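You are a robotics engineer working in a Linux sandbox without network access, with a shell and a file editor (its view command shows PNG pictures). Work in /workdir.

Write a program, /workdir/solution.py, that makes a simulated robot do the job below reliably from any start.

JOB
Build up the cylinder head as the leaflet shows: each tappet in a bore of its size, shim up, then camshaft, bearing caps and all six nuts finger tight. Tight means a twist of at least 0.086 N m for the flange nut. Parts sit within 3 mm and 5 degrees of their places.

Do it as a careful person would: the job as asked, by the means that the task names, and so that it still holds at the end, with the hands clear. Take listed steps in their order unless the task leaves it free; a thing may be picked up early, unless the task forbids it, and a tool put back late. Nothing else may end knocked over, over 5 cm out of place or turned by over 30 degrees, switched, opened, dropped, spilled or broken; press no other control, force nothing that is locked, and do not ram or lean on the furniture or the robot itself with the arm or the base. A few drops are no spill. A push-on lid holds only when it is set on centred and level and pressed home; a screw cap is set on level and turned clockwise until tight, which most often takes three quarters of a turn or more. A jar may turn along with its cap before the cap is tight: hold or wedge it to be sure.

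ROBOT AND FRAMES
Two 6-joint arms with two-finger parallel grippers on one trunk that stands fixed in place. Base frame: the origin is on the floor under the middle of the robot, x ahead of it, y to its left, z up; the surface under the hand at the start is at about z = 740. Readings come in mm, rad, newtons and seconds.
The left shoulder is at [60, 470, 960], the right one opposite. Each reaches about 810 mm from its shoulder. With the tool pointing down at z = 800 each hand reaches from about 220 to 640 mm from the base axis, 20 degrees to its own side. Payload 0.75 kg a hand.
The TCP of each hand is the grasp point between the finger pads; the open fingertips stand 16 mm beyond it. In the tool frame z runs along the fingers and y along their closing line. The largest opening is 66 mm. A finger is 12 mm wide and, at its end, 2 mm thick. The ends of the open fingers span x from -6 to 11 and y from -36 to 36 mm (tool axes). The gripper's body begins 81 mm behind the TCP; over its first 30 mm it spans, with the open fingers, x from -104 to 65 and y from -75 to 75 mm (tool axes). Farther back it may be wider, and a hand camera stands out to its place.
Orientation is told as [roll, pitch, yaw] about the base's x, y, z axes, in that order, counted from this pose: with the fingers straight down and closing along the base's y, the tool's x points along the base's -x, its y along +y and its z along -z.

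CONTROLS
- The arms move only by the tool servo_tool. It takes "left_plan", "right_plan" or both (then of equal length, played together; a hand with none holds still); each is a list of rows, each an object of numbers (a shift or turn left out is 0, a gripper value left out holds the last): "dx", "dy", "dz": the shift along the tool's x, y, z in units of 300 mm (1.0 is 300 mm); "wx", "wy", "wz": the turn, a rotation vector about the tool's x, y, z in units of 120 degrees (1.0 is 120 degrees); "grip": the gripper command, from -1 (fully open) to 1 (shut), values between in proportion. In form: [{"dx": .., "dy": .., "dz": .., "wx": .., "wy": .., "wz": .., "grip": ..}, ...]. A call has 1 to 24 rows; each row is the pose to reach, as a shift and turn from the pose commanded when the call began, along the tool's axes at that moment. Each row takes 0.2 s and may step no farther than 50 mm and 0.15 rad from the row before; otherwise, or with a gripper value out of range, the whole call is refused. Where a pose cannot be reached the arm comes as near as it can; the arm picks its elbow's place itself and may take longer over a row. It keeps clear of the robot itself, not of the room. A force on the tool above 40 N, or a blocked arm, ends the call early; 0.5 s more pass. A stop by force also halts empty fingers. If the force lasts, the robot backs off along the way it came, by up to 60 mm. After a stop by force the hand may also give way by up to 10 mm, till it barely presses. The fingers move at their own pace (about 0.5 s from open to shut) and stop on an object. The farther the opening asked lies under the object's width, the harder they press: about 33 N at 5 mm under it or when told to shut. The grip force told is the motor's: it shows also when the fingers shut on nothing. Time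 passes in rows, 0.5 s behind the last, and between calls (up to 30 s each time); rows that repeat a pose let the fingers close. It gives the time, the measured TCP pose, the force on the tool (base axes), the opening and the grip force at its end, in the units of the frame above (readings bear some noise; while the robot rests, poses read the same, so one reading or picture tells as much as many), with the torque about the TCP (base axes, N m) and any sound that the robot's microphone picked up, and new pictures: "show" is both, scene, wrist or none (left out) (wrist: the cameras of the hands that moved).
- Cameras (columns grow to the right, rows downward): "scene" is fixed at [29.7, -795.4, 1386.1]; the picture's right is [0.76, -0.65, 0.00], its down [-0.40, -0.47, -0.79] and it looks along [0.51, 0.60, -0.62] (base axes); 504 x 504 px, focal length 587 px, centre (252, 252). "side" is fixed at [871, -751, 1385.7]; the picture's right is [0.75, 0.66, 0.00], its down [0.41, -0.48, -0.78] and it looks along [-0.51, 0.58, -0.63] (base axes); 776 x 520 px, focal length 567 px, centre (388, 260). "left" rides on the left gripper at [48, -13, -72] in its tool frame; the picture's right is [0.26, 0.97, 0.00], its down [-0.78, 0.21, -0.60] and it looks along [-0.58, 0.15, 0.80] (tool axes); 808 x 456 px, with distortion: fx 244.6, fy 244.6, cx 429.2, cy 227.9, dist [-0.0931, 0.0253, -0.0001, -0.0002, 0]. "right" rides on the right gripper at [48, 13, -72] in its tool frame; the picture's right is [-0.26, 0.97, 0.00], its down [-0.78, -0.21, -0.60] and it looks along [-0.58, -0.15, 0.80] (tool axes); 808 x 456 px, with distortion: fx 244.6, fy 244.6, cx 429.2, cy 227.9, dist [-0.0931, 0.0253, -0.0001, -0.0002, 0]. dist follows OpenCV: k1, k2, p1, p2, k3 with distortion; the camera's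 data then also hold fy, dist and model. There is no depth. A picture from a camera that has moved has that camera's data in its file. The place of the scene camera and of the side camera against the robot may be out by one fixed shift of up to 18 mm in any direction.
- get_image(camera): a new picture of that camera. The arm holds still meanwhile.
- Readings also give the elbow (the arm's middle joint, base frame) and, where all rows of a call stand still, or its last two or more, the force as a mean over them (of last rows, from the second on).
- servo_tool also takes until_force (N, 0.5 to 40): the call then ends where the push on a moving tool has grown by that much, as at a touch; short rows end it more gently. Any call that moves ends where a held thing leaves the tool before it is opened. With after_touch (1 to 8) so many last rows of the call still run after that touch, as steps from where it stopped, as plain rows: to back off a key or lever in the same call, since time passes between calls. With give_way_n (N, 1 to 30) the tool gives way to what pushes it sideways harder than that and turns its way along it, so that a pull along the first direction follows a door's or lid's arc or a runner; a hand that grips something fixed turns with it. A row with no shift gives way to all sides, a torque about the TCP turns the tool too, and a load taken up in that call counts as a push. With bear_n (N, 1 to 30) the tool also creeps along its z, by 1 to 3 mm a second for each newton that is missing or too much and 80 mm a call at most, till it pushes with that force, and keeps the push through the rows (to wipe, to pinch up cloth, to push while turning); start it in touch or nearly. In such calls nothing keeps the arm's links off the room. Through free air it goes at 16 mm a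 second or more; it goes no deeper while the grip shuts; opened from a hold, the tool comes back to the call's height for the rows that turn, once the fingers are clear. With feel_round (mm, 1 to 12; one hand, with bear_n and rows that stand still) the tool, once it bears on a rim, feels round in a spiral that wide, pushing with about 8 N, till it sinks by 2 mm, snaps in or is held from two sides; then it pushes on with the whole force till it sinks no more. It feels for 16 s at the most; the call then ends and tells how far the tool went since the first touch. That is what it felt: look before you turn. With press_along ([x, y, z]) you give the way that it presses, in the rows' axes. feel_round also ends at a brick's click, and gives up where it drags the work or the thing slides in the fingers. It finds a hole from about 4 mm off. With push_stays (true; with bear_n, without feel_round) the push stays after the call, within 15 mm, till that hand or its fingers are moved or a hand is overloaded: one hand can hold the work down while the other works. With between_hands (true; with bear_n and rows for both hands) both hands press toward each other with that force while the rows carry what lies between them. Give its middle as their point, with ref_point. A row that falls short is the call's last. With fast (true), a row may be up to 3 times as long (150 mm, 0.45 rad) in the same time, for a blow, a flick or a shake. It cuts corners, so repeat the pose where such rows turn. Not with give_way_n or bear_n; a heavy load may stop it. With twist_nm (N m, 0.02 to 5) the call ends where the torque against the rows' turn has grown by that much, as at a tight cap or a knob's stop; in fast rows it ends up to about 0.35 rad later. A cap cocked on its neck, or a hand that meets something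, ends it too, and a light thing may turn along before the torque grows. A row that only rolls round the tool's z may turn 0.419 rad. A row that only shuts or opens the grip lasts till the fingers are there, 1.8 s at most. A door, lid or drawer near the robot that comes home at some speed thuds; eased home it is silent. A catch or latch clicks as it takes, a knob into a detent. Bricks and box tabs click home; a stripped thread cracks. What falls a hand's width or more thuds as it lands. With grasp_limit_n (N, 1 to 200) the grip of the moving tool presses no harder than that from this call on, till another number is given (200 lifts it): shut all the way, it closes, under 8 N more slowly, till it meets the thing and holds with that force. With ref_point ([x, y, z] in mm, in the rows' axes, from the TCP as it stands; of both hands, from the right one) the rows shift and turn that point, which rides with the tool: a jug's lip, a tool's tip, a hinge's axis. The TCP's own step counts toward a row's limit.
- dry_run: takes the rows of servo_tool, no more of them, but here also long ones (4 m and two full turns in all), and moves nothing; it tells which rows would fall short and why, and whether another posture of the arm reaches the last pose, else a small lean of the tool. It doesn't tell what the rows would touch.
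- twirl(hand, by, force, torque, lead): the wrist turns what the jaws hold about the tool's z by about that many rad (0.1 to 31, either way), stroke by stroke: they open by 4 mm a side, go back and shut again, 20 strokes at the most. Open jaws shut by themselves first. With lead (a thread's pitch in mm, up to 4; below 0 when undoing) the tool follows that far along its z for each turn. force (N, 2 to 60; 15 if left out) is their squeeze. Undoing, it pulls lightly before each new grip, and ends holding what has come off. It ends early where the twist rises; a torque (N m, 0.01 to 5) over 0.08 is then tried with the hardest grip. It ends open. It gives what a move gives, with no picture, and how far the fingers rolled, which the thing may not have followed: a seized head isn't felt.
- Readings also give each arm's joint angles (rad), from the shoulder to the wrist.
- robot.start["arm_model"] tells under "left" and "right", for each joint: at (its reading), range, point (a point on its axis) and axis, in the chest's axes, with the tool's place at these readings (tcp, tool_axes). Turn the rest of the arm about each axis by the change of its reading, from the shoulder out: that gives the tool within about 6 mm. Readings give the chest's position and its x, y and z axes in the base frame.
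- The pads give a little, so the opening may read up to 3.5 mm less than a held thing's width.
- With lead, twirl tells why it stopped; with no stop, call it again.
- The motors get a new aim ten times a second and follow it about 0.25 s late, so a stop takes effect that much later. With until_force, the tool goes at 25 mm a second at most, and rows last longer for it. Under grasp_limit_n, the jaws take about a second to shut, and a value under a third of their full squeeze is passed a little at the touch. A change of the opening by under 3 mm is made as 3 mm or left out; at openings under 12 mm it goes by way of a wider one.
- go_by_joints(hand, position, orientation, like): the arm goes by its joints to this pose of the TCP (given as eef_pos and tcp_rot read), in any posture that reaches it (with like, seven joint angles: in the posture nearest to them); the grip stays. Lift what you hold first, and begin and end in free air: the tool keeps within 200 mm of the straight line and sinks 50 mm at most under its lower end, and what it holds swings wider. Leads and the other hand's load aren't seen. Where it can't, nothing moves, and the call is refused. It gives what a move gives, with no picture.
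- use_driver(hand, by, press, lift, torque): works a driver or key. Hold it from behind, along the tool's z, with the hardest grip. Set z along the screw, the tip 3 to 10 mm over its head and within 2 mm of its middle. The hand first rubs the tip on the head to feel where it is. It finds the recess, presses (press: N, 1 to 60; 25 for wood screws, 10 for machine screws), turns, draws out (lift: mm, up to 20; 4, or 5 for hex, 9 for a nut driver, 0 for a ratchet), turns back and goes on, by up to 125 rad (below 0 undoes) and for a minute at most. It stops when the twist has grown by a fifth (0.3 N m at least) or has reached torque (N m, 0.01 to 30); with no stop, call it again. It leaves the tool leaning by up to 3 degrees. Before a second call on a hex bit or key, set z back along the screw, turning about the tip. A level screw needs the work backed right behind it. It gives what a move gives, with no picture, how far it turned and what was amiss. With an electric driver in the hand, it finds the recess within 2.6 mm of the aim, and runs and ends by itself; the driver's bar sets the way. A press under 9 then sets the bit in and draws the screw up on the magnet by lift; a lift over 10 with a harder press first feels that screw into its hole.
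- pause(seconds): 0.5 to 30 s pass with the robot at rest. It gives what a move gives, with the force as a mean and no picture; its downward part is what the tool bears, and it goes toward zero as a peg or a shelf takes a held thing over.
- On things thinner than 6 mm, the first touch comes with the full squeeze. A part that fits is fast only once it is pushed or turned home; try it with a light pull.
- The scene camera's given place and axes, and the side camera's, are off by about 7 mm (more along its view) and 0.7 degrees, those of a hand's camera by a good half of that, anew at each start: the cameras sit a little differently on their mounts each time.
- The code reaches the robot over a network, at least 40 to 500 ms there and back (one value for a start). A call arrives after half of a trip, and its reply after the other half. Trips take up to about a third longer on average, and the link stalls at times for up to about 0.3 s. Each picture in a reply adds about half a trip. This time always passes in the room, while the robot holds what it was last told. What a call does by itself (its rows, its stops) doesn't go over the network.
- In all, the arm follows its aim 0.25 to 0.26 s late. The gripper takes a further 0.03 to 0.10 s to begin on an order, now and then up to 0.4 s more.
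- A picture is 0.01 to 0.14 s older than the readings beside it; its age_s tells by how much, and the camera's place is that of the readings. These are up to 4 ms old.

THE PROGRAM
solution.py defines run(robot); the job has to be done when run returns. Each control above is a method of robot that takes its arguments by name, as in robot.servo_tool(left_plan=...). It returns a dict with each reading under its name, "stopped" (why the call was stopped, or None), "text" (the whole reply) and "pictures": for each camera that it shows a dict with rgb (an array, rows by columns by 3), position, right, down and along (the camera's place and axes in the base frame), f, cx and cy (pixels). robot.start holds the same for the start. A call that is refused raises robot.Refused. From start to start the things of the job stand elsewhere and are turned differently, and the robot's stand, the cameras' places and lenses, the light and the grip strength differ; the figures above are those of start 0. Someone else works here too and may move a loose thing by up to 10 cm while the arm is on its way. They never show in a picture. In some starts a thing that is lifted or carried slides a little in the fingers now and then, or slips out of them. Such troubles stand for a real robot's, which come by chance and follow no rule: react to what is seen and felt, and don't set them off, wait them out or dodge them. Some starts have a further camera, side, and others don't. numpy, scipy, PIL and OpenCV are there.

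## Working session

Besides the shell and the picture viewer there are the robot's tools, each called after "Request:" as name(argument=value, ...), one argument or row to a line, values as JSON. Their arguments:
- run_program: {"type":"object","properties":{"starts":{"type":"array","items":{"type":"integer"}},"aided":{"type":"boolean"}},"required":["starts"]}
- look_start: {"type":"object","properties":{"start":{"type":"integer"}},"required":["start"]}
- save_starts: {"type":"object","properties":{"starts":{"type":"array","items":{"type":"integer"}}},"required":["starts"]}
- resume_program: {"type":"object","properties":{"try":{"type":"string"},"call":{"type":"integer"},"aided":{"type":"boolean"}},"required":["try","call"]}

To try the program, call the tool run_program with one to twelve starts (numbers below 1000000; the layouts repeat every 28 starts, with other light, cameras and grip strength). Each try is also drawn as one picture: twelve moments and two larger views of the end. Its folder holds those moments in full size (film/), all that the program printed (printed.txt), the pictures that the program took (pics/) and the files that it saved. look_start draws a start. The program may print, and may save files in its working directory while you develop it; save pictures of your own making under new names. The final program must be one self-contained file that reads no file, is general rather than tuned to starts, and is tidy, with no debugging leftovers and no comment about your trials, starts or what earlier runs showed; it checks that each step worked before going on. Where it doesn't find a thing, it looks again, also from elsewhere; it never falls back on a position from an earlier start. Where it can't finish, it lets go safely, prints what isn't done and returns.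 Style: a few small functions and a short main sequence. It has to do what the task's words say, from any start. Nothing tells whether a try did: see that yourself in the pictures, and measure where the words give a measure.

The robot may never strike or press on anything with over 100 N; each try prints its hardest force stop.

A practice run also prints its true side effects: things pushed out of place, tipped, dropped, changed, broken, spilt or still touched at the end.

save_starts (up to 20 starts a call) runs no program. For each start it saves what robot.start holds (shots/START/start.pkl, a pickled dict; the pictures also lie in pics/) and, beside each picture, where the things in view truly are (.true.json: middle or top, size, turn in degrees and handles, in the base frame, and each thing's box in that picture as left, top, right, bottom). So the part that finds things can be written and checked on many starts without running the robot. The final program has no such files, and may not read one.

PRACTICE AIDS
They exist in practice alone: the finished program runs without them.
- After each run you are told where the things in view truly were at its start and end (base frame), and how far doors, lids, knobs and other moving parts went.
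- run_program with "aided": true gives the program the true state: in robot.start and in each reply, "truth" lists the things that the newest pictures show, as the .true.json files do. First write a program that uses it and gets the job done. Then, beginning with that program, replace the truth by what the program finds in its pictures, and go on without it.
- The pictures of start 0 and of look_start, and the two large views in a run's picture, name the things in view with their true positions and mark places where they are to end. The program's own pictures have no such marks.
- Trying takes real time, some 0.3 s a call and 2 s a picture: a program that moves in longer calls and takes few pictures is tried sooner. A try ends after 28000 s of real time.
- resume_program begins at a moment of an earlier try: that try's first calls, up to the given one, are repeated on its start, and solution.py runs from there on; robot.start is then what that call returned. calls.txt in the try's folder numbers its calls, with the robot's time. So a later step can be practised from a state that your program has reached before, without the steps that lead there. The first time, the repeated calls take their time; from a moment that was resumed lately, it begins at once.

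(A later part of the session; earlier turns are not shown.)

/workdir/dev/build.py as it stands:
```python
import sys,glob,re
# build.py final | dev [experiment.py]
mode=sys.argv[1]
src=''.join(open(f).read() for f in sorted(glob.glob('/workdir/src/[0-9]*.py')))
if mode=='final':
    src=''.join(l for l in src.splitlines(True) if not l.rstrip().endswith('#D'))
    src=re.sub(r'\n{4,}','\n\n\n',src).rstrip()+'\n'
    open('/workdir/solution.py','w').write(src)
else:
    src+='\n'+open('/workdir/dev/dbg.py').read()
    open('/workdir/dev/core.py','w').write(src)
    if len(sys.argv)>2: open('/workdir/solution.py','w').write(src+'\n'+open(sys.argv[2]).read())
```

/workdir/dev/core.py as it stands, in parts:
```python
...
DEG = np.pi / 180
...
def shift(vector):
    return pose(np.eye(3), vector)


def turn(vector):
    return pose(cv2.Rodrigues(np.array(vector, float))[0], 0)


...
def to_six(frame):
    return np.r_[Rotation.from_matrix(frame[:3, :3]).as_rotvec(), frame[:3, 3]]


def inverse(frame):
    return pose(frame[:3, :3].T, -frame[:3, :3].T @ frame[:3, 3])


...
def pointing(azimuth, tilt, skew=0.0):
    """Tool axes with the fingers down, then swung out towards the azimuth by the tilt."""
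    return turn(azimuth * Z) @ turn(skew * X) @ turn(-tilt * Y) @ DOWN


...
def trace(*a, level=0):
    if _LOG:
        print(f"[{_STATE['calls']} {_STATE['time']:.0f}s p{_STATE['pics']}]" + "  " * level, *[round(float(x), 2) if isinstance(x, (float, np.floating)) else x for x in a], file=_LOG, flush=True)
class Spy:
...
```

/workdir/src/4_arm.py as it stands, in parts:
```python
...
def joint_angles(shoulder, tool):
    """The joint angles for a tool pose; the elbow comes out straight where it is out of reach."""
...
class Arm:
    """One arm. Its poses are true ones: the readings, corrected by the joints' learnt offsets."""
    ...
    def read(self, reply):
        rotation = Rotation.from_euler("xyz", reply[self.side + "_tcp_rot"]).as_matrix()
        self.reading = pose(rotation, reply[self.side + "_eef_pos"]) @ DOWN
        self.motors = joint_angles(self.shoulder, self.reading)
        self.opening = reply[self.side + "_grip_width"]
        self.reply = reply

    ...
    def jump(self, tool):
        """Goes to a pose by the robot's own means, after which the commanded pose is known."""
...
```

```bash
cd /workdir; for s in 17 19 7; do echo == $s; grep -v -E "settle|send" runs/009_start$s/trace.txt | head -40 | cut -c1-170; done; grep -n -E "settle|send" runs/009_start7/trace.txt | sed -n '1,75p' | cut -c1-150
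```

```text
== 17
[5 6s p5] mount left [ 0.    0.   -0.01  6.31 -2.52 -2.87] (np.float64(0.9910714285714286), np.int64(222))
[10 12s p10] mount right [-0.01  0.    0.   -0.2  -3.49  5.16] (np.float64(0.9151785714285714), np.int64(205))
[12 16s p12] search_head 0.89 539 [505.19   2.08 805.94]
[14 20s p14] search_head 0.75 390 [504.03 -21.51 809.88]
[14 20s p14] before [ 0.23  0.32 -0.71 -7.02 -2.2  -1.86]
[16 26s p16] search_head 0.86 422 [497.13 -18.76 806.45]
[16 26s p16] before [ 0.39 -0.29 -0.6   0.07  3.71 -0.97]
[18 31s p18] search_head 0.92 300 [499.59 -19.48 810.15]
[18 31s p18] before [ 0.11  0.01  0.16 -0.37  1.67 -0.86]
[20 33s p20] search_head 0.91 568 [500.73 -21.3  812.26]
[20 33s p20] before [-0.01  0.44  0.01 -1.9  -0.79  1.33]
[22 38s p22] search_head 0.87 410 [501.31 -19.01 811.58]
[22 38s p22] before [-0.16 -0.28 -0.02  0.53 -0.98  0.58]
[22 38s p22] offsets [ 0.    0.39 -0.52 -2.72 -1.45  0.45] [500.46 -19.85 811.18] 88.83
[25 46s p25] search_head 0.9 429 [507.13 -14.12 811.07]
[27 51s p27] search_head 0.85 433 [505.23 -13.93 807.34]
[27 51s p27] before [-0.01  0.12  0.23  3.22 -1.79 -3.82]
[30 58s p30] search_head 0.97 317 [506.01 -14.45 811.24]
[30 58s p30] before [-0.22 -0.09 -0.1   0.72 -0.5   0.56]
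[32 63s p32] search_head 0.9 461 [504.89 -15.08 809.69]
[32 63s p32] before [ 0.45  0.33 -0.08 -0.04  0.7  -1.09]
[34 67s p34] search_head 0.94 465 [505.43 -14.81 811.75]
[34 67s p34] before [-0.05  0.19  0.03 -0.13  0.08  0.2 ]
[36 71s p36] search_head 0.97 581 [505.13 -14.33 811.64]
[36 71s p36] before [ 0.02 -0.08 -0.04  0.2   0.48 -0.03]
[36 71s p36] offsets [-2.37  0.24 -0.38  4.37  1.11 -0.69] [505.49 -14.65 811.6 ] 89.29
[87 150s p82] !! reach ['left hand out of reach, approached as far as the arm can']
[88 151s p82] !! reach ['left hand out of reach, approached as far as the arm can']
[89 152s p82] !! reach ['left hand out of reach, approached as far as the arm can']
[90 155s p82] !! reach ['left hand out of reach, approached as far as the arm can']
[91 156s p82] !! reach ['left hand out of reach, approached as far as the arm can']
[93 161s p82] !! reach ['left hand out of reach, approached as far as the arm can']
[109 192s p105] !! reach ['left hand out of reach, approached as far as the arm can']
[110 193s p105] !! reach ['left hand out of reach, approached as far as the arm can']
[111 194s p105] !! reach ['left hand out of reach, approached as far as the arm can']
[119 206s p105] !! reach ['left hand out of reach, approached as far as the arm can']
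[120 208s p105] !! reach ['left hand out of reach, approached as far as the arm can']
[142 240s p141] !! reach ['left hand out of reach, approached as far as the arm can']
[143 241s p141] !! reach ['left hand out of reach, approached as far as the arm can']
[145 248s p141] !! reach ['left hand out of reach, approached as far as the arm can']
== 19
[5 5s p5] mount left [ 0.   -0.01 -0.   -3.47 -0.53  2.15] (np.float64(0.9821428571428571), np.int64(220))
[10 10s p10] mount right [-0.    0.   -0.   -1.38  1.25  2.83] (np.float64(0.9866071428571429), np.int64(221))
[12 13s p12] search_head 0.92 464 [443.89 -61.76 817.15]
[14 17s p14] search_head 0.85 418 [463.2  -49.66 809.51]
[14 17s p14] before [ 0.06 -0.2  -0.08 -1.56  0.14 -2.59]
[16 22s p16] search_head 0.94 484 [463.61 -49.55 812.09]
[16 22s p16] before [-0.06  0.22 -0.19 -0.84  0.82  1.16]
[18 26s p18] search_head 0.96 311 [463.09 -48.95 811.09]
[18 26s p18] before [ 0.01  0.12 -0.01  0.37  0.44 -0.42]
[20 28s p20] search_head 0.95 581 [463.34 -47.66 811.25]
[20 28s p20] before [-0.04 -0.01  0.04  0.84 -0.32 -0.02]
[22 32s p22] search_head 0.95 518 [463.02 -48.5  811.49]
[22 32s p22] before [-0.05 -0.01 -0.06 -0.22 -0.06  0.39]
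[22 32s p22] offsets [ 0.    0.29  0.23  3.86 -1.05  1.15] [462.97 -48.35 811.13] 91.02
[25 39s p25] search_head 0.96 549 [441.15 -57.9  813.85]
[27 43s p27] search_head 0.89 458 [447.73 -59.16 809.68]
[27 43s p27] before [ 0.36 -0.19  0.53 -0.96  2.36 -1.49]
[29 48s p29] search_head 0.97 308 [448.07 -58.35 809.14]
[29 48s p29] before [ 0.43  0.35  0.16 -0.9   3.45 -2.23]
[31 53s p31] search_head 0.94 483 [450.1  -55.53 813.83]
[31 53s p31] before [-0.04 -0.76  0.46  2.73  0.82  2.61]
[33 57s p33] search_head 0.94 601 [449.99 -59.26 810.79]
[33 57s p33] before [ 0.01 -0.04  0.03 -1.15  1.53 -0.6 ]
[35 60s p35] search_head 0.98 582 [451.51 -59.67 810.72]
[35 60s p35] before [-0.02 -0.15 -0.02 -0.5  -0.95 -0.13]
[35 60s p35] offsets [ 1.48  0.6  -0.23 -3.65 -0.84  3.32] [450.49 -59.29 810.75] 90.04
[65 103s p62] !! reach ['left hand out of reach, approached as far as the arm can']
[66 104s p62] !! reach ['left hand out of reach, approached as far as the arm can']
[68 109s p62] !! reach ['left hand out of reach, approached as far as the arm can']
[84 133s p80] !! reach ['left hand out of reach, approached as far as the arm can']
[98 145s p97] !! reach ['left hand out of reach, approached as far as the arm can']
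[100 149s p97] !! reach ['left hand out of reach, approached as far as the arm can']
[103 158s p97] !! reach ['left hand out of reach, approached as far as the arm can']
[104 160s p97] !! reach ['left hand out of reach, approached as far as the arm can']
[105 160s p97] !! reach ['left hand out of reach, approached as far as the arm can']
[113 167s p97] !! stopped stopped in row 1 (left hand): the force on the tool passed its limit at 68 N (the readings are from after the stop); the commanded pose is now t
[136 204s p132] !! reach ['left hand out of reach, approached as far as the arm can']
[137 205s p132] !! reach ['left hand out of reach, approached as far as the arm can']
[139 210s p132] !! reach ['left hand out of reach, approached as far as the arm can']
[140 211s p132] !! reach ['left hand out of reach, approached as far as the arm can']
== 7
[5 5s p5] mount left [-0.   -0.    0.    0.21  3.45  0.12] (np.float64(0.9598214285714286), np.int64(215))
[10 11s p10] mount right [ 0.01 -0.01 -0.    3.01 -3.63 -8.68] (np.float64(0.9375), np.int64(210))
[12 15s p12] search_head 0.96 567 [508.3   44.83 812.63]
[14 20s p14] search_head 0.89 458 [491.54  24.66 812.03]
[14 20s p14] before [-0.63 -0.57  0.78 -1.9  -1.84  0.87]
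[16 25s p16] search_head 0.95 480 [490.38  30.81 808.95]
[16 25s p16] before [ 0.42 -0.05 -0.18  0.32  2.78 -0.81]
[18 30s p18] search_head 0.97 327 [493.41  29.99 811.98]
[18 30s p18] before [ 0.03  0.07  0.24 -0.79  0.29 -0.05]
[20 32s p20] search_head 0.93 554 [493.38  29.31 812.28]
[20 32s p20] before [-0.06  0.17 -0.16 -0.94  0.35  0.09]
[22 36s p22] search_head 0.94 503 [493.9   30.53 812.56]
[22 36s p22] before [-0.05 -0.31 -0.43  0.23 -0.19  0.46]
[22 36s p22] offsets [-0.    0.03 -0.23 -3.03 -0.21 -3.43] [493.87  30.08 812.38] 88.89
[25 44s p25] search_head 0.94 351 [503.04  40.14 814.15]
[27 49s p27] search_head 0.75 385 [500.71  40.61 809.91]
[27 49s p27] before [-0.13 -0.08  0.33  4.59 -0.85 -2.36]
[30 56s p30] search_head 0.91 299 [500.49  39.41 813.53]
[30 56s p30] before [ 0.05 -0.29  0.1   1.48  1.19  1.73]
[32 61s p32] search_head 0.86 444 [503.49  37.37 811.9 ]
[32 61s p32] before [-0.04  0.27  0.02 -0.53 -1.72  0.34]
[34 64s p34] search_head 0.92 450 [502.22  37.73 811.51]
[34 64s p34] before [-0.27  0.09 -0.19 -0.61 -0.11  0.01]
[36 68s p36] search_head 0.96 568 [501.46  38.42 810.89]
[36 68s p36] before [ 0.13 -0.05 -0.13  0.31  0.52 -0.39]
[36 68s p36] offsets [-0.19  0.29 -0.33 -0.19  0.56 -0.68] [501.93  38.08 811.28] 89.91
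[76 130s p72] !! reach ['left hand out of reach, approached as far as the arm can']
[77 131s p72] !! reach ['left hand out of reach, approached as far as the arm can']
[79 136s p72] !! reach ['left hand out of reach, approached as far as the arm can']
[80 137s p72] !! reach ['left hand out of reach, approached as far as the arm can']
[81 138s p72] !! reach ['left hand out of reach, approached as far as the arm can']
[82 139s p72] !! reach ['left hand out of reach, approached as far as the arm can']
[95 152s p94] !! reach ['left hand out of reach, approached as far as the arm can']
[96 153s p94] !! reach ['left hand out of reach, approached as far as the arm can']
[97 154s p94] !! reach ['left hand out of reach, approached as far as the arm can']
[98 155s p94] !! reach ['left hand out of reach, approached as far as the arm can']
[149 240s p146] !! reach ['left hand out of reach, approached as far as the arm can']
[150 241s p146] !! reach ['left hand out of reach, approached as far as the arm can']
[151 245s p146] !! reach ['left hand out of reach, approached as far as the arm can']
[154 249s p146] !! reach ['left hand out of reach, approached as far as the arm can']
1:[2 3s p0]     send left 2 e [  0.15 -18.85   0.37   3.57  -5.37  -2.13] w 30.0 F [2.4, -0.6, -0.9] None
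2:[4 5s p3]     send left 2 e [ -0.1  -18.47   0.23   2.74  -4.75  -0.13] w 66.0 F [5.3, -1.5, 2.5] None
4:[7 9s p5]     send right 2 e [  0.57 -20.87   2.13  -2.38  -5.35   1.33] w 30.0 F [3.7, 0.2, 1.8] None
5:[9 11s p8]     send right 2 e [  0.65 -20.49   1.87  -3.15  -5.31   0.8 ] w 66.0 F [-0.5, 0.5, -0.8] None
7:[11 15s p10]     send left 12 e [ -3.38  -5.87 -14.24  -3.81  -8.27   2.17] w 66.0 F [-4.0, 5.6, -1.5] None
9:[13 20s p12]     send left 16 e [ -4.39 -17.59  10.01  16.25 -16.26 -19.33] w 66.0 F [2.4, -4.4, 1.6] None
12:[15 25s p14]     send left 16 e [ -1.9    1.33 -19.74   5.61   6.22  -1.08] w 66.0 F [-4.1, 6.4, -0.7] None
15:[17 30s p16]     send left 18 e [  2.36  -7.76 -12.71  -9.78   1.3    9.36] w 66.0 F [-8.2, 4.7, -1.4] None
18:[19 32s p18]     send left 6 e [ -3.54   0.29 -29.88   6.12  18.45  -4.23] w 66.0 F [-10.0, 8.3, -3.9] None
21:[21 36s p20]     send left 14 e [ -4.97 -18.74   7.47   0.06  -9.23  -8.97] w 66.0 F [-4.3, 5.5, -0.7] None
25:[23 42s p22]     send left 20 e [ -1.55 -23.98   4.96   4.06  -7.81  -3.71] w 66.0 F [3.4, -2.3, 2.3] None
26:[24 44s p22]     send right 9 e [  4.94   2.82 -23.28   1.56  -1.01  -2.04] w 66.0 F [-5.5, -4.4, -2.1] None
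28:[26 49s p25]     send right 13 e [ 10.66 -15.18   2.74 -33.04  -8.52  38.47] w 66.0 F [3.0, 4.9, 0.6] None
31:[28 53s p27]     send right 13 e [  0.25  -1.3  -18.16  -3.39  -0.67   5.35] w 66.0 F [-5.6, -4.1, -2.6] None
32:[29 56s p27]     send right 13 e [ -3.12   4.57 -39.9    3.39  19.28  -0.66] w 66.0 F [-11.7, -9.5, -1.5] None
35:[31 61s p30]     send right 16 e [  5.   -40.38  -4.85  -7.21   1.82  10.73] w 66.0 F [4.6, 8.2, -0.9] None
38:[33 64s p32]     send right 10 e [ -4.07  -2.7  -24.56   6.35  12.28  -7.81] w 66.0 F [-9.4, -11.8, -3.6] None
41:[35 68s p34]     send right 14 e [ -3.19 -35.59  -8.46   3.39   1.9   -6.11] w 66.0 F [2.5, 1.6, 0.1] None
45:[37 73s p36]     send right 20 e [ -3.41 -23.45   4.88   0.21  -4.98   5.81] w 66.0 F [4.4, 2.3, 2.9] None
46:[38 76s p36]     send left 11 e [ -5.09   1.28 -17.96   0.05   1.8   -0.91] w 66.0 F [-5.3, 1.4, 0.7] None
47:[39 78s p36]     send left 4 e [-3.56  1.53 -3.25  8.48 -0.59 -8.49] w 66.0 F [1.4, -0.5, 3.5] None
48:[39 78s p36]   settle 0 [ 0.2   0.29 -0.06] [ 0.29 -0.28 -0.36]
49:[40 79s p36]     send left 1 e [ -0.02 -26.17  -6.64  -5.06   1.09   4.37] w 66.0 F [0.8, -1.1, -1.6] None
50:[40 79s p36]   settle 1 [ 0.36  0.77 -0.37] [-1.69  0.35  0.32]
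51:[41 80s p36]     send left 1 e [  0.3  -24.84  -5.94   1.99   9.96  -5.43] w 66.0 F [1.9, -0.8, -2.5] None
52:[41 80s p36]   settle 2 [ 0.36  0.41 -0.13] [-0.59  0.52  0.42]
53:[42 81s p36]     send left 1 e [ -0.28 -24.49  -6.25   3.23   3.71   1.67] w 66.0 F [-0.7, 0.5, -1.8] None
54:[42 81s p36]   settle 3 [ 0.09 -0.04 -0.05] [ 0.9  -0.57  0.46]
55:[43 82s p36]     send left 1 e [ -0.58 -24.76  -6.39   3.21  -3.08  -0.04] w 66.0 F [0.9, -1.0, -1.2] None
56:[43 82s p36]   settle 4 [ 0.63  0.31 -0.59] [-0.61  1.31  0.59]
57:[44 83s p36]     send left 1 e [  0.3  -22.66  -8.74  -1.09   8.82   3.83] w 66.0 F [0.8, -0.4, -2.1] None
58:[44 83s p36]   settle 5 [-0.05  0.25 -0.06] [ 0.04 -1.27  0.48]
59:[45 84s p36]     send left 1 e [  0.28 -24.27  -7.35  -7.1   -5.01  -0.16] w 66.0 F [0.6, 0.8, -0.7] None
60:[45 84s p36]   settle 6 [ 0.21  0.15 -0.35] [ 0.52 -0.18  0.64]
61:[46 85s p36]     send left 1 e [ -0.57 -23.61  -7.65  -0.41  -4.78   6.84] w 66.0 F [1.1, 0.1, -1.1] None
62:[46 85s p36]   settle 7 [ 0.3   0.25 -0.24] [ 0.27 -0.07  0.63]
63:[48 87s p47]     send left 4 e [ -0.68 -34.55 -13.47   0.29   5.77   2.65] w 66.0 F [0.1, 0.9, -4.0] None
64:[49 90s p47]     send left 10 e [ -3.01 -28.65   3.02   7.02  -8.16  -3.61] w 66.0 F [4.5, -1.9, -1.5] None
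65:[50 92s p47]     send left 4 e [-0.27 -0.47  3.51  5.78 -7.73 -7.09] w 66.0 F [1.7, -2.0, 2.5] None
66:[50 92s p47]   settle 0 [0.06 0.15 0.07] [-0.63  0.25 -0.94]
67:[51 93s p47]     send left 1 e [ -2.   -24.32  -7.07   1.55   1.49   0.75] w 66.0 F [0.4, 0.0, -1.8] None
68:[51 93s p47]   settle 1 [ 0.02 -0.24 -0.27] [ 0.72 -0.81 -0.41]
69:[52 94s p47]     send left 1 e [  1.41 -24.85  -6.72  -8.6   -5.93  11.84] w 66.0 F [0.6, -1.5, -1.4] None
70:[52 94s p47]   settle 2 [0.1  0.35 0.1 ] [-1.49  0.31 -0.86]
71:[53 95s p47]     send left 1 e [ -0.72 -23.29  -7.71 -11.42   9.33   4.5 ] w 66.0 F [0.4, 0.4, -3.6] None
72:[53 95s p47]   settle 3 [ 0.38  0.31 -0.66] [-0.86  0.15 -0.76]
73:[54 96s p47]     send left 1 e [  0.36 -24.28  -6.47   9.43   3.57  -5.77] w 66.0 F [-0.4, -0.6, -2.1] None
74:[54 96s p47]   settle 4 [ 0.37 -0.42 -0.63] [1.63 0.31 0.09]
75:[55 97s p47]     send left 1 e [  1.03 -23.48  -6.3    5.93  -9.9   -4.03] w 66.0 F [-0.6, -0.5, -1.3] None
76:[55 97s p47]   settle 5 [-0.01 -0.12  0.07] [ 0.16  0.09 -0.72]
77:[57 99s p56]     send left 4 e [ -1.96 -28.57  -9.63  11.57   4.56 -13.52] w 66.0 F [0.3, 0.3, -3.8] None
78:[58 103s p56]     send left 19 e [  4.15   0.16 -12.27  -9.78   5.08  12.33] w 66.0 F [-4.4, -0.4, 0.7] None
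79:[59 105s p56]     send left 4 e [-0.86  0.93  1.01  1.78 -8.29 -6.89] w 66.0 F [1.0, -0.1, 2.0] None
80:[59 105s p56]   settle 0 [0.11 0.27 0.23] [-0.15 -0.03 -1.18]
81:[60 106s p56]     send left 1 e [-0.43 -2.85 -7.29 -7.29 -5.38  2.43] w 66.0 F [-3.7, 0.4, 2.4] None
82:[60 106s p56]   settle 1 [ 0.11  0.13 -0.37] [-0.35 -0.61  0.05]
83:[61 107s p56]     send left 1 e [  0.35 -24.    -6.41 -14.64   3.22  15.1 ] w 66.0 F [-1.0, 0.4, -3.4] None
84:[61 107s p56]   settle 2 [ 0.21 -0.26 -0.63] [ 0.63 -0.32  0.16]
85:[62 108s p56]     send left 1 e [  0.48 -24.45  -7.19  -0.77  -3.41  -0.26] w 66.0 F [1.0, -0.6, -2.6] None
86:[62 108s p56]   settle 3 [ 0.29  0.37 -0.12] [-1.04  0.5  -0.2 ]
87:[63 109s p56]     send left 1 e [  0.55 -22.81  -7.77  -5.28   2.83   8.12] w 66.0 F [-0.4, -1.5, -2.8] None
88:[63 109s p56]   settle 4 [-0.04 -0.06  0.48] [ 1.37 -0.09  0.28]
89:[64 110s p56]     send left 1 e [ -1.9  -24.36  -6.28   4.15  -7.47  -9.87] w 66.0 F [0.3, -0.6, -1.9] None
90:[64 110s p56]   settle 5 [ 0.45  0.33 -0.26] [-1.06  0.53 -0.52]
91:[65 111s p56]     send left 1 e [  0.11 -23.67  -6.22   1.08   0.9    3.97] w 66.0 F [0.4, -1.1, -2.7] None
92:[65 111s p56]   settle 6 [0.24 0.03 0.27] [ 0.38  0.23 -0.28]
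93:[66 112s p56]     send left 1 e [ -0.43 -24.76  -6.74  -3.08  -7.79   2.52] w 66.0 F [-0.6, 0.2, -2.1] None
94:[66 112s p56]   settle 7 [0.16 0.17 0.04] [-0.45 -0.36 -0.07]
95:[67 113s p56]     send left 1 e [ -0.3  -23.2   -6.27 -10.16  -0.58   5.47] w 66.0 F [-1.1, 0.4, -3.6] None
96:[67 113s p56]   settle 8 [ 0.35 -0.16 -0.11] [ 0.4   0.16 -0.38]
97:[68 114s p56]     send left 1 e [  0.34 -23.43  -7.55  -7.71  -9.01   6.99] w 66.0 F [-1.2, 0.6, -1.7] None
98:[68 114s p56]   settle 9 [ 0.22 -0.06 -0.4 ] [-0.11 -0.43 -0.36]
99:[69 115s p56]     send left 1 e [ -0.3  -24.11  -6.79  -9.39  -1.14   3.79] w 66.0 F [-0.2, 0.3, -3.0] None
100:[69 115s p56]   settle 10 [ 0.47 -0.36 -0.66] [ 0.61  0.17 -0.38]
101:[70 116s p56]     send left 1 e [  0.58 -24.16  -7.53   0.47  -6.94   2.64] w 66.0 F [0.2, 0.1, -2.0] None
```

```bash
cd /workdir && grep -n -E "." runs/009_start7/trace.txt | sed -n '101,135p' | cut -c1-150; grep -E "stopped" -B3 runs/009_start7/trace.txt | cut -c1-200
```

```text
101:[70 116s p56]     send left 1 e [  0.58 -24.16  -7.53   0.47  -6.94   2.64] w 66.0 F [0.2, 0.1, -2.0] None
102:[70 116s p56]   settle 11 [ 0.46  0.21 -0.44] [-1.04  0.45 -0.61]
103:[71 117s p56]     send left 1 e [ -0.59 -24.15  -6.66   9.19   4.24  -9.86] w 66.0 F [2.4, -1.1, -2.7] None
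104:[73 119s p72]     send left 4 e [ -5.55 -33.32 -11.69   9.29   3.55 -16.13] w 66.0 F [-1.3, 0.6, -4.2] None
105:[74 124s p72]     send left 18 e [  3.72 -27.24   0.84   3.43   6.18  -5.9 ] w 66.0 F [4.5, 2.1, -2.8] None
106:[75 128s p72]     send left 17 e [  4.87 -23.98   1.18  -0.17   4.71  -0.08] w 66.0 F [2.1, 2.3, -4.2] None
107:[76 130s p72] !! reach ['left hand out of reach, approached as far as the arm can']
108:[76 130s p72]     send left 17 e [ 347.95  -57.78   77.47   56.95   68.67 -518.77] w 66.0 F [2.3, 4.0, -3.4] None
109:[77 131s p72] !! reach ['left hand out of reach, approached as far as the arm can']
110:[77 131s p72]     send left 17 e [  928.79  -118.36   205.66   156.74   171.64 -1390.37] w 66.0 F [0.8, 1.8, -2.3] None
111:[78 135s p72]     send left 17 e [ 1296.13  -473.89   484.09    75.89   148.2  -1055.38] w 66.0 F [0.4, -3.3, 1.9] None
112:[79 136s p72] !! reach ['left hand out of reach, approached as far as the arm can']
113:[79 136s p72]     send left 17 e [  88.22  -15.19    8.25  -47.9    32.96 -157.39] w 66.0 F [-0.2, 4.4, -3.3] None
114:[80 137s p72] !! reach ['left hand out of reach, approached as far as the arm can']
115:[80 137s p72]     send left 17 e [ 494.1   -65.65  248.58 -181.65  -25.2  -665.63] w 66.0 F [0.5, 5.5, -3.1] None
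116:[81 138s p72] !! reach ['left hand out of reach, approached as far as the arm can']
117:[81 138s p72]     send left 17 e [ 1338.53  -169.38   472.39    67.91  -152.43 -1102.44] w 66.0 F [-0.4, 4.5, -3.0] None
118:[81 138s p72]   settle 0 [-37.16  26.72 121.87] [ -10.75 -164.88    8.09]
119:[82 139s p72] !! reach ['left hand out of reach, approached as far as the arm can']
120:[82 139s p72]     send left 4 e [ 576.73   76.68  250.36 -493.8   259.68 5106.61] w 66.0 F [-1.2, 4.8, -2.9] None
121:[82 139s p72]   settle 1 [-37.16  26.72 121.87] [ -10.75 -164.88    8.09]
122:[83 140s p72]     send left 1 e [ 580.93   80.88  254.56 -498.    263.88 5102.41] w 66.0 F [-0.3, 4.7, -3.3] None
123:[83 140s p72]   settle 2 [-37.16  26.72 121.87] [ -10.75 -164.88    8.09]
124:[84 141s p72]     send left 1 e [ 585.13   85.08  258.76 -502.2   268.08 5098.21] w 66.0 F [-0.5, 5.1, -4.0] None
125:[84 141s p72]   settle 3 [-37.16  26.72 121.87] [ -10.75 -164.88    8.09]
126:[85 142s p72]     send left 1 e [ 589.33   89.28  262.96 -506.4   272.28 5094.01] w 66.0 F [0.0, 4.7, -3.6] None
127:[85 142s p72]   settle 4 [-37.16  26.72 121.87] [ -10.75 -164.88    8.09]
128:[86 143s p72]     send left 1 e [ 593.53   93.48  267.16 -510.6   276.48 5089.81] w 66.0 F [0.0, 5.2, -3.2] None
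129:[86 143s p72]   settle 5 [-37.16  26.72 121.87] [ -10.75 -164.88    8.09]
130:[87 144s p72]     send left 1 e [ 597.73   97.68  271.36 -514.8   280.68 5085.61] w 66.0 F [-0.9, 4.0, -3.0] None
131:[87 144s p72]   settle 6 [-37.16  26.72 121.87] [ -10.75 -164.88    8.09]
132:[88 145s p72]     send left 1 e [ 601.93  101.88  275.56 -519.    284.88 5081.41] w 66.0 F [0.1, 5.1, -3.8] None
133:[88 145s p72]   settle 7 [-37.16  26.72 121.87] [ -10.75 -164.88    8.09]
134:[89 146s p72]     send left 1 e [ 606.13  106.08  279.76 -523.2   289.08 5077.21] w 66.0 F [-0.6, 4.3, -3.2] None
135:[89 146s p72]   settle 8 [-37.16  26.72 121.87] [ -10.75 -164.88    8.09]
[378 645s p367] !! reach ['right hand out of reach, approached as far as the arm can']
[378 645s p367]     send right 5 e [ -248.11   971.14  -863.54  4829.55   144.36 -5021.84] w 66.0 F [0.0, -0.3, 5.3] None
[378 645s p367]   settle 7 [-0.68 43.93 32.35] [ 225.65  187.16 -127.08]
[379 647s p367] !! stopped stopped in row 6 (right hand): the force on the tool passed its limit at 106 N (the readings are from after the stop); the commanded pose is now the measured one
[379 647s p367]     send right 7 e [ -60.21  591.42 -788.89 -820.62 -716.46  375.17] w 65.2 F [-1.8, -0.8, 5.7] stopped in row 6 (right hand): the force on the tool passed its limit at 106 N (the read
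--
[385 658s p384]     send right 10 e [  -2.32    6.17 -244.04 -389.64  178.77  335.92] w 66.0 F [-6.3, -2.2, 1.2] None
[386 661s p384] !! reach ['right hand out of reach, approached as far as the arm can']
[386 661s p384]     send right 19 e [  58.63  -45.53 -256.96 -728.27  264.24 1057.5 ] w 66.0 F [-0.1, 0.3, -2.2] None
[387 664s p384] !! stopped stopped in row 7 (right hand): the force on the tool passed its limit at 59 N (the readings are from after the stop); the commanded pose is now the measured one
[387 664s p384]     send right 13 e [  120.59    58.27  -308.89 -1273.92    47.99  1970.27] w 65.4 F [-1.5, -1.0, 5.9] stopped in row 7 (right hand): the force on the tool passed its limit at 59 N (th
--
[423 722s p419]     send right 18 e [ 1604.46 -1056.29   734.55   935.25  -654.77   872.52] w 66.0 F [-1.7, -2.6, 3.2] None
[424 723s p419] !! reach ['right hand out of reach, approached as far as the arm can']
[424 723s p419]     send right 20 e [  66.13 -213.81  285.83  107.31 -119.3   105.3 ] w 66.0 F [-3.5, 8.2, 3.5] None
[425 726s p419] !! stopped stopped in row 13 (right hand): the arm was blocked (hand on something outside); the commanded pose is now the measured one
[425 726s p419]     send right 20 e [ 451.65 -470.38  428.1   347.14 -236.24  -13.49] w 66.0 F [-2.6, 5.3, 2.9] stopped in row 13 (right hand): the arm was blocked (hand on something outside); the com
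--
[514 927s p504]     send right 8 e [  231.09  -357.08   437.22  1516.92  -160.06 -1614.72] w 66.0 F [-8.3, -9.1, 0.2] None
[514 927s p504]   settle 2 [-47.53  87.75  53.81] [-268.85   97.56 -201.26]
[515 929s p504] !! reach ['right hand out of reach, approached as far as the arm can']
[515 929s p504] !! stopped stopped in row 7 (right hand): the force on the tool passed its limit at 48 N (the readings are from after the stop); the commanded pose is now the measured one
[515 929s p504]     send right 10 e [  366.85 -1407.    1919.37   853.7   -556.38  -973.36] w 66.0 F [1.3, 4.0, 4.1] stopped in row 7 (right hand): the force on the tool passed its limit at 48 N (the 
```

```bash
cd /workdir && cat > dev/x2.py <<'E'
def run(robot):
    robot=Spy(robot);a=Arm(robot,'right')
    T=shift([560,-470,960])@pointing(0,20*DEG);a.jump(T);T=a.command
    def go(F,tag,n=3):
        step=to_six(inverse(a.command)@F)/np.repeat([120*DEG,300],3)
        row=dict(zip(("wx","wy","wz","dx","dy","dz"),step.tolist()))
        r=robot.servo_tool(right_plan=[row]*n);a.read(r);a.command=F
        f=np.array(r.get('right_mean force',r['right_wrist_force']))
        trace(tag,'cmd',F[:3,3]-T[:3,3],'got',a.reading[:3,3]-T[:3,3],'q',(np.delete(r['right_joint angles'],2)-joint_angles(a.shoulder,T)).round(3)*1000,'F',f,'M',r['right_moment'])
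    for i in range(5): go(T,'same')
    for i in range(6): go(shift([.01*(i%2),0,0])@T,'tiny')
    for i in range(1,25): go(shift([.4*i,0,0])@T,'x')
    for i in range(1,20): go(shift([9.6,.4*i,0])@T,'y')
    for i in range(1,20): go(shift([9.6,7.6,-.5*i])@T,'z')
    B=a.command
    for i in range(1,10): go(B@turn(.01*i*Z),'roll')
E
python3 dev/build.py dev dev/x2.py
```

```text
(no output)
```

Request:
run_program(
  starts=[0],
  aided=true,
)

```text
start 0: the program ran to its end; ended at 99 s after 83 calls; force stops 0; side effects: none; picture: runs/010_start0/film.png
truly, at the start (base frame, mm): large tappet middle [434.0, 218.0, 757.0], turned -73.0 degrees; small tappet middle [455.0, 152.0, 757.0], turned -73.0 degrees; large tappet middle [396.0, 133.0, 757.0], turned -73.0 degrees; small tappet middle [493.0, 237.0, 757.0], turned -73.0 degrees; large tappet middle [375.0, 200.0, 757.0], turned -73.0 degrees; small tappet middle [514.0, 170.0, 757.0], turned -73.0 degrees; camshaft middle [334.0, -122.0, 780.0], turned -93.0 degrees; bearing cap middle [611.0, -399.0, 754.0], turned -104.0 degrees; bearing cap middle [597.0, -455.0, 754.0], turned -104.0 degrees; bearing cap middle [583.0, -511.0, 754.0], turned -104.0 degrees; flange nut middle [534.0, -379.0, 750.0], turned -104.0 degrees; flange nut middle [490.0, -368.0, 750.0], turned -104.0 degrees; flange nut middle [520.0, -436.0, 750.0], turned -104.0 degrees; flange nut middle [475.0, -424.0, 750.0], turned -104.0 degrees; flange nut middle [506.0, -492.0, 750.0], turned -104.0 degrees; flange nut middle [461.0, -481.0, 750.0], turned -104.0 degrees
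truly, at the end (base frame, mm): large tappet middle [434.0, 218.0, 757.0], turned -73.0 degrees; small tappet middle [455.0, 152.0, 757.0], turned -73.0 degrees; large tappet middle [396.0, 133.0, 757.0], turned -73.0 degrees; small tappet middle [493.0, 237.0, 757.0], turned -73.0 degrees; large tappet middle [375.0, 200.0, 757.0], turned -73.0 degrees; small tappet middle [514.0, 170.0, 757.0], turned -73.0 degrees; camshaft middle [334.0, -122.0, 780.0], turned -93.0 degrees; bearing cap middle [611.0, -399.0, 754.0], turned -104.0 degrees; bearing cap middle [597.0, -455.0, 754.0], turned -104.0 degrees; bearing cap middle [583.0, -511.0, 754.0], turned -104.0 degrees; flange nut middle [534.0, -379.0, 750.0], turned -104.0 degrees; flange nut middle [490.0, -368.0, 750.0], turned -104.0 degrees; flange nut middle [520.0, -436.0, 750.0], turned -104.0 degrees; flange nut middle [475.0, -424.0, 750.0], turned -104.0 degrees; flange nut middle [506.0, -492.0, 750.0], turned -104.0 degrees; flange nut middle [461.0, -481.0, 750.0], turned -104.0 degrees
```

```bash
cd /workdir && cut -d']' -f2- runs/010_start0/trace.txt | tr -s ' ' | cut -c1-150
```

```text
 same cmd [0. 0. 0.] got [-1. 1.9 -2.3] q [ 3. 4. 1. -2. 5. 9.] F [0.45 0.37 2.52] M [0.06, 0.15, -0.05]
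 same cmd [0. 0. 0.] got [-1. 1.9 -2.3] q [ 3. 4. 1. -2. 5. 9.] F [0.38 0.16 2.6 ] M [0.08, 0.19, -0.02]
 same cmd [0. 0. 0.] got [-1. 1.9 -2.3] q [ 3. 4. 1. -2. 5. 9.] F [0.08 0.26 2.28] M [0.04, 0.16, 0.0]
 same cmd [0. 0. 0.] got [-1. 1.9 -2.3] q [ 3. 4. 1. -2. 5. 9.] F [0.2 0.09 2.33] M [0.03, 0.16, -0.01]
 same cmd [0. 0. 0.] got [-1. 1.9 -2.3] q [ 3. 4. 1. -2. 5. 9.] F [0.26 0.19 2.48] M [0.03, 0.16, -0.05]
 tiny cmd [0. 0. 0.] got [-1. 1.9 -2.3] q [ 3. 4. 1. -2. 5. 9.] F [0.26 0.48 2.53] M [0.03, 0.16, -0.05]
 tiny cmd [0.01 0. 0. ] got [-1. 1.9 -2.3] q [ 3. 4. 1. -2. 5. 9.] F [0.17 0.54 2.69] M [0.02, 0.15, -0.06]
 tiny cmd [0. 0. 0.] got [-1. 1.9 -2.3] q [ 3. 4. 1. -2. 5. 9.] F [0.3 0.51 2.21] M [0.05, 0.18, -0.05]
 tiny cmd [0.01 0. 0. ] got [-1. 1.9 -2.3] q [ 3. 4. 1. -2. 5. 9.] F [0.2 0.05 2.42] M [0.07, 0.16, -0.04]
 tiny cmd [0. 0. 0.] got [-1. 1.9 -2.3] q [ 3. 4. 1. -2. 5. 9.] F [0.24 0.18 2.73] M [0.09, 0.2, -0.01]
 tiny cmd [0.01 0. 0. ] got [-1. 1.9 -2.3] q [ 3. 4. 1. -2. 5. 9.] F [0.11 0.27 2.35] M [0.05, 0.14, -0.08]
 x cmd [0.4 0. 0. ] got [-0.9 1.3 -4.4] q [ 3. 9. 1. -2. 5. 9.] F [-1.61 0.69 1.57] M [0.02, 0.15, -0.06]
 x cmd [0.8 0. 0. ] got [-0.9 1.2 -4.4] q [ 3. 9. 1. -3. 5. 9.] F [-2.04 -0.2 0.98] M [0.01, 0.06, -0.03]
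 x cmd [1.2 0. 0. ] got [-0.9 1.2 -4.4] q [ 3. 9. 1. -3. 5. 9.] F [-2.57 0.04 0.86] M [0.02, 0.08, 0.0]
 x cmd [1.6 0. 0. ] got [-1. 1.3 -5.2] q [ 3. 9. 1. -3. 5. 9.] F [-4.59 0.04 0.35] M [0.01, 0.0, -0.03]
 x cmd [2. 0. 0.] got [-1. 1.3 -5.4] q [ 3. 11. 1. -3. 5. 9.] F [-4.19 0.08 0.45] M [0.05, 0.08, 0.0]
 x cmd [2.4 0. 0. ] got [-1. 1.3 -5.4] q [ 3. 11. 1. -3. 5. 9.] F [-3.63 0.4 0.71] M [0.01, 0.07, -0.08]
 x cmd [2.8 0. 0. ] got [-1. 1.3 -5.4] q [ 3. 11. 1. -3. 5. 9.] F [-3.87 0.05 0.85] M [-0.01, 0.08, -0.03]
 x cmd [3.2 0. 0. ] got [-0.6 1.3 -7.2] q [ 3. 14. -1. -3. 5. 9.] F [-7.09 0.38 -0.73] M [0.05, 0.04, -0.04]
 x cmd [3.6 0. 0. ] got [ 0.1 1.2 -7.1] q [ 3. 16. -3. -3. 5. 9.] F [-6.86 0.1 -1.19] M [0.05, -0.04, -0.01]
 x cmd [4. 0. 0.] got [ 1.3 1.3 -6.5] q [ 3. 20. -8. -3. 5. 9.] F [-6.6 0.27 -1.29] M [0.0, -0.09, -0.02]
 x cmd [4.4 0. 0. ] got [ 1.3 1.3 -6.5] q [ 3. 20. -8. -3. 5. 9.] F [-7.1 -0.28 -1.51] M [0.03, -0.14, -0.03]
 x cmd [4.8 0. 0. ] got [ 1.3 1.3 -6.5] q [ 3. 20. -8. -3. 5. 9.] F [-7.36 0.14 -1.46] M [0.03, -0.11, -0.03]
 x cmd [5.2 0. 0. ] got [ 2. 1.3 -6.6] q [ 3. 21. -12. -3. 6. 9.] F [-7.13 0.5 -1.44] M [0.07, -0.14, -0.03]
 x cmd [5.6 0. 0. ] got [ 2.7 1.3 -6. ] q [ 3. 23. -17. -3. 10. 9.] F [-7.19 0.34 -1.37] M [0.03, -0.13, -0.01]
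 x cmd [6. 0. 0.] got [ 2.7 1.3 -6. ] q [ 3. 23. -17. -3. 10. 9.] F [-7.04 0.18 -1.3 ] M [0.05, -0.11, -0.03]
 x cmd [6.4 0. 0. ] got [ 3.6 1.3 -5.8] q [ 3. 25. -22. -3. 12. 9.] F [-7.05 0.3 -1.23] M [0.0, -0.14, -0.03]
 x cmd [6.8 0. 0. ] got [ 3.6 1.3 -5.8] q [ 3. 25. -22. -3. 12. 9.] F [-7.52 0.39 -1.18] M [0.02, -0.19, -0.04]
 x cmd [7.2 0. 0. ] got [ 4.4 1.3 -5.4] q [ 3. 28. -27. -3. 15. 9.] F [-7.41 -0.12 -1.37] M [0.03, -0.12, -0.02]
 x cmd [7.6 0. 0. ] got [ 4.4 0.8 -5.6] q [ 3. 28. -27. -3. 15. 7.] F [-6.89 0.37 -1.13] M [-0.04, -0.07, 0.0]
 x cmd [8. 0. 0.] got [ 4.4 0.8 -5.6] q [ 3. 28. -27. -3. 15. 7.] F [-7.17 0.52 -1.2 ] M [0.07, -0.04, -0.01]
 x cmd [8.4 0. 0. ] got [ 5.3 1. -5.5] q [ 3. 30. -31. -3. 15. 7.] F [-7.3 0.06 -1.44] M [0.01, -0.17, -0.06]
 x cmd [8.8 0. 0. ] got [ 5.7 0.9 -6.2] q [ 3. 34. -33. -3. 15. 7.] F [-6.95 0.31 -0.98] M [0.05, -0.14, -0.01]
 x cmd [9.2 0. 0. ] got [ 5.7 0.9 -6.2] q [ 3. 34. -33. -3. 15. 7.] F [-7.24 0.2 -1.07] M [-0.01, -0.1, 0.0]
 x cmd [9.6 0. 0. ] got [ 5.7 0.9 -6.2] q [ 3. 34. -33. -3. 15. 7.] F [-7.26 0.3 -1.26] M [0.02, -0.14, -0.02]
 y cmd [9.6 0.4 0. ] got [ 5.7 0.9 -6.2] q [ 3. 34. -33. -3. 15. 7.] F [-7.15 0.17 -1.42] M [0.05, -0.11, 0.01]
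 y cmd [9.6 0.8 0. ] got [ 5.8 0.9 -6.2] q [ 3. 34. -33. -3. 15. 7.] F [-6.73 -0.25 -0.99] M [0.03, -0.11, -0.02]
 y cmd [9.6 1.2 0. ] got [ 5.7 1.1 -5.8] q [ 3. 34. -34. -3. 17. 7.] F [-6.83 -0.09 -1.48] M [0.02, -0.14, -0.01]
 y cmd [9.6 1.6 0. ] got [ 5.7 1.1 -5.8] q [ 3. 34. -34. -3. 17. 7.] F [-6.93 -0.39 -1.67] M [0.05, -0.14, 0.0]
 y cmd [9.6 2. 0. ] got [ 6.3 2.1 -5.1] q [ 5. 34. -38. -5. 19. 9.] F [-6.72 -0.45 -1.26] M [0.06, -0.14, -0.01]
 y cmd [9.6 2.4 0. ] got [ 6.3 2.1 -5.1] q [ 5. 34. -38. -5. 19. 9.] F [-6.2 -0.13 -0.78] M [0.05, -0.07, -0.02]
 y cmd [9.6 2.8 0. ] got [ 6.3 2.2 -5.3] q [ 5. 35. -38. -5. 19. 9.] F [-5.79 -0.25 -0.38] M [0.06, 0.0, 0.03]
 y cmd [9.6 3.2 0. ] got [ 6.4 2.8 -5.6] q [ 7. 35. -38. -5. 19. 10.] F [-5.48 -0.35 -0.58] M [0.05, -0.1, -0.01]
 y cmd [9.6 3.6 0. ] got [ 6.4 2.8 -5.6] q [ 7. 35. -38. -5. 19. 10.] F [-6.78 -0.26 -0.62] M [0.02, -0.07, 0.01]
 y cmd [9.6 4. 0. ] got [ 6.4 2.8 -5.6] q [ 7. 35. -38. -5. 19. 10.] F [-6.56 -0.18 -0.76] M [0.01, -0.11, 0.01]
 y cmd [9.6 4.4 0. ] got [ 6.4 2.8 -5.7] q [ 7. 35. -38. -5. 19. 10.] F [-5.23 -0.26 0.13] M [0.06, 0.07, 0.0]
 y cmd [9.6 4.8 0. ] got [ 6.5 4.2 -5.4] q [ 10. 35. -38. -7. 19. 16.] F [-5.97 -0.32 -0.84] M [0.01, -0.1, 0.02]
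 y cmd [9.6 5.2 0. ] got [ 6.5 4.2 -5.4] q [ 10. 35. -38. -7. 19. 16.] F [-6.68 -0.33 -1.03] M [0.0, -0.09, -0.03]
 y cmd [9.6 5.6 0. ] got [ 6.5 4.2 -5.4] q [ 10. 35. -38. -7. 19. 16.] F [-6.55 -0.35 -0.95] M [0.06, -0.08, 0.0]
 y cmd [9.6 6. 0. ] got [ 6.3 5.5 -5.4] q [ 14. 35. -38. -9. 19. 19.] F [-5.96 -0.1 -1.3 ] M [0.04, -0.09, 0.01]
 y cmd [9.6 6.4 0. ] got [ 6.3 5.5 -5.4] q [ 14. 35. -38. -9. 19. 19.] F [-5.98 -0.54 -0.77] M [0.0, -0.1, -0.02]
 y cmd [9.6 6.8 0. ] got [ 6.2 6. -6.6] q [ 16. 37. -38. -9. 19. 21.] F [-6.78 -0.13 -0.89] M [0.06, 0.0, 0.03]
 y cmd [9.6 7.2 0. ] got [ 6.2 6. -6.6] q [ 16. 37. -38. -9. 19. 21.] F [-7.24 -0.38 -0.9 ] M [0.03, -0.01, 0.03]
 y cmd [9.6 7.6 0. ] got [ 6.6 6.6 -6.2] q [ 17. 37. -38. -10. 19. 23.] F [-7.36 -0.41 -1.32] M [0.05, -0.1, -0.03]
 z cmd [ 9.6 7.6 -0.5] got [ 7. 6.6 -6.4] q [ 17. 39. -40. -10. 19. 23.] F [-7.23 -0.33 -0.96] M [0.03, -0.11, -0.04]
 z cmd [ 9.6 7.6 -1. ] got [ 7. 6.6 -6.4] q [ 17. 39. -40. -10. 19. 23.] F [-5.69 -0.63 -0.39] M [0.06, 0.0, 0.02]
 z cmd [ 9.6 7.6 -1.5] got [ 7. 6.6 -6.4] q [ 17. 39. -40. -10. 19. 23.] F [-4.19 -0.24 0.34] M [0.0, 0.13, 0.02]
 z cmd [ 9.6 7.6 -2. ] got [ 7. 6.6 -6.4] q [ 17. 39. -40. -10. 19. 23.] F [-4.21 -0.21 0.36] M [0.03, 0.1, -0.01]
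 z cmd [ 9.6 7.6 -2.5] got [ 7.5 6.8 -6.8] q [ 17. 39. -40. -10. 17. 23.] F [-3.3 -0.46 0.86] M [0.05, 0.18, -0.02]
 z cmd [ 9.6 7.6 -3. ] got [ 7.7 6.8 -6.7] q [ 17. 39. -40. -10. 17. 23.] F [-1.82 -0.27 1.43] M [0.03, 0.15, 0.01]
 z cmd [ 9.6 7.6 -3.5] got [ 7.7 6.8 -6.7] q [ 17. 39. -40. -10. 17. 23.] F [-1.7 0.1 1.48] M [0.0, 0.18, -0.03]
 z cmd [ 9.6 7.6 -4. ] got [ 8. 6.8 -6.8] q [ 17. 41. -40. -10. 13. 23.] F [-1.73 -0.07 1.58] M [0.03, 0.16, -0.02]
 z cmd [ 9.6 7.6 -4.5] got [ 8. 6.8 -6.8] q [ 17. 41. -40. -10. 13. 23.] F [-1.74 -0.13 1.93] M [0.03, 0.18, -0.02]
 z cmd [ 9.6 7.6 -5. ] got [ 8.8 6.8 -6.7] q [ 17. 41. -40. -10. 10. 23.] F [ 0.42 -0.51 2.66] M [0.05, 0.14, 0.0]
 z cmd [ 9.6 7.6 -5.5] got [ 8.6 6.8 -7.8] q [ 17. 41. -36. -10. 6. 23.] F [ 1.05 -0.02 2.52] M [-0.01, 0.18, 0.02]
 z cmd [ 9.6 7.6 -6. ] got [ 8.6 6.8 -7.8] q [ 17. 41. -36. -10. 6. 23.] F [1.24 0.11 2.7 ] M [0.04, 0.19, 0.02]
 z cmd [ 9.6 7.6 -6.5] got [ 8.8 7.4 -8.9] q [ 17. 42. -34. -10. 1. 24.] F [ 1.07 -0.19 2.77] M [0.03, 0.16, -0.01]
 z cmd [ 9.6 7.6 -7. ] got [ 8.8 7.4 -8.9] q [ 17. 42. -34. -10. 1. 24.] F [ 0.85 -0.12 2.86] M [0.04, 0.16, -0.02]
 z cmd [ 9.6 7.6 -7.5] got [ 8.7 7.3 -9.7] q [ 17. 42. -31. -10. -2. 24.] F [ 1.12 -0.23 2.37] M [0.03, 0.19, -0.01]
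 z cmd [ 9.6 7.6 -8. ] got [ 8.3 7.4 -10.5] q [ 17. 42. -29. -10. -4. 24.] F [ 0.94 -0.38 2.61] M [-0.01, 0.15, -0.05]
 z cmd [ 9.6 7.6 -8.5] got [ 8.3 7.4 -10.5] q [ 17. 42. -29. -10. -4. 24.] F [ 1.05 -0.13 2.51] M [0.03, 0.15, 0.02]
 z cmd [ 9.6 7.6 -9. ] got [ 8.5 7.2 -11.4] q [ 17. 44. -29. -10. -6. 24.] F [-0.26 -0.11 2.54] M [0.01, 0.16, 0.0]
 z cmd [ 9.6 7.6 -9.5] got [ 8.3 7.2 -12.2] q [ 17. 44. -26. -10. -9. 24.] F [0.77 0.28 2.61] M [0.01, 0.2, -0.04]
 roll cmd [ 9.6 7.6 -9.5] got [ 8.2 7.7 -13.8] q [ 17. 46. -26. -9. -8. 28.] F [-3.09 -0.07 0.66] M [-0.05, -0.12, 0.01]
 roll cmd [ 9.6 7.6 -9.5] got [ 8.2 7.5 -13.8] q [ 17. 46. -26. -9. -8. 38.] F [ 0.61 -0.25 1.65] M [0.03, 0.12, 0.02]
 roll cmd [ 9.6 7.6 -9.5] got [ 8.2 7.3 -13.8] q [ 17. 46. -26. -10. -8. 44.] F [1.28 0.2 2.13] M [0.01, 0.07, -0.03]
 roll cmd [ 9.6 7.6 -9.5] got [ 8.2 7.6 -13.8] q [ 17. 46. -26. -7. -8. 58.] F [-0.1 -0.36 1.54] M [0.05, 0.13, 0.01]
 roll cmd [ 9.6 7.6 -9.5] got [ 8.2 7.3 -13.8] q [ 17. 46. -26. -9. -8. 66.] F [-0.47 -0.11 1.31] M [0.03, 0.01, -0.02]
 roll cmd [ 9.6 7.6 -9.5] got [ 8.3 7.1 -13.5] q [ 17. 46. -26. -10. -9. 73.] F [ 0.25 -0.19 2.29] M [0.06, 0.16, 0.05]
 roll cmd [ 9.6 7.6 -9.5] got [ 7. 7.3 -14.3] q [ 17. 48. -26. -9. -2. 82.] F [-4.3 0.3 0.11] M [-0.03, -0.15, 0.04]
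 roll cmd [ 9.6 7.6 -9.5] got [ 7.3 7.7 -14.2] q [ 17. 48. -26. -5. -4. 98.] F [-2.15 -0.11 0.92] M [-0.01, 0.18, 0.05]
 roll cmd [ 9.6 7.6 -9.5] got [ 7.5 7.6 -14.2] q [ 17. 48. -26. -7. -6. 103.] F [-3.4 -0.22 0.14] M [0.03, -0.11, 0.02]
```

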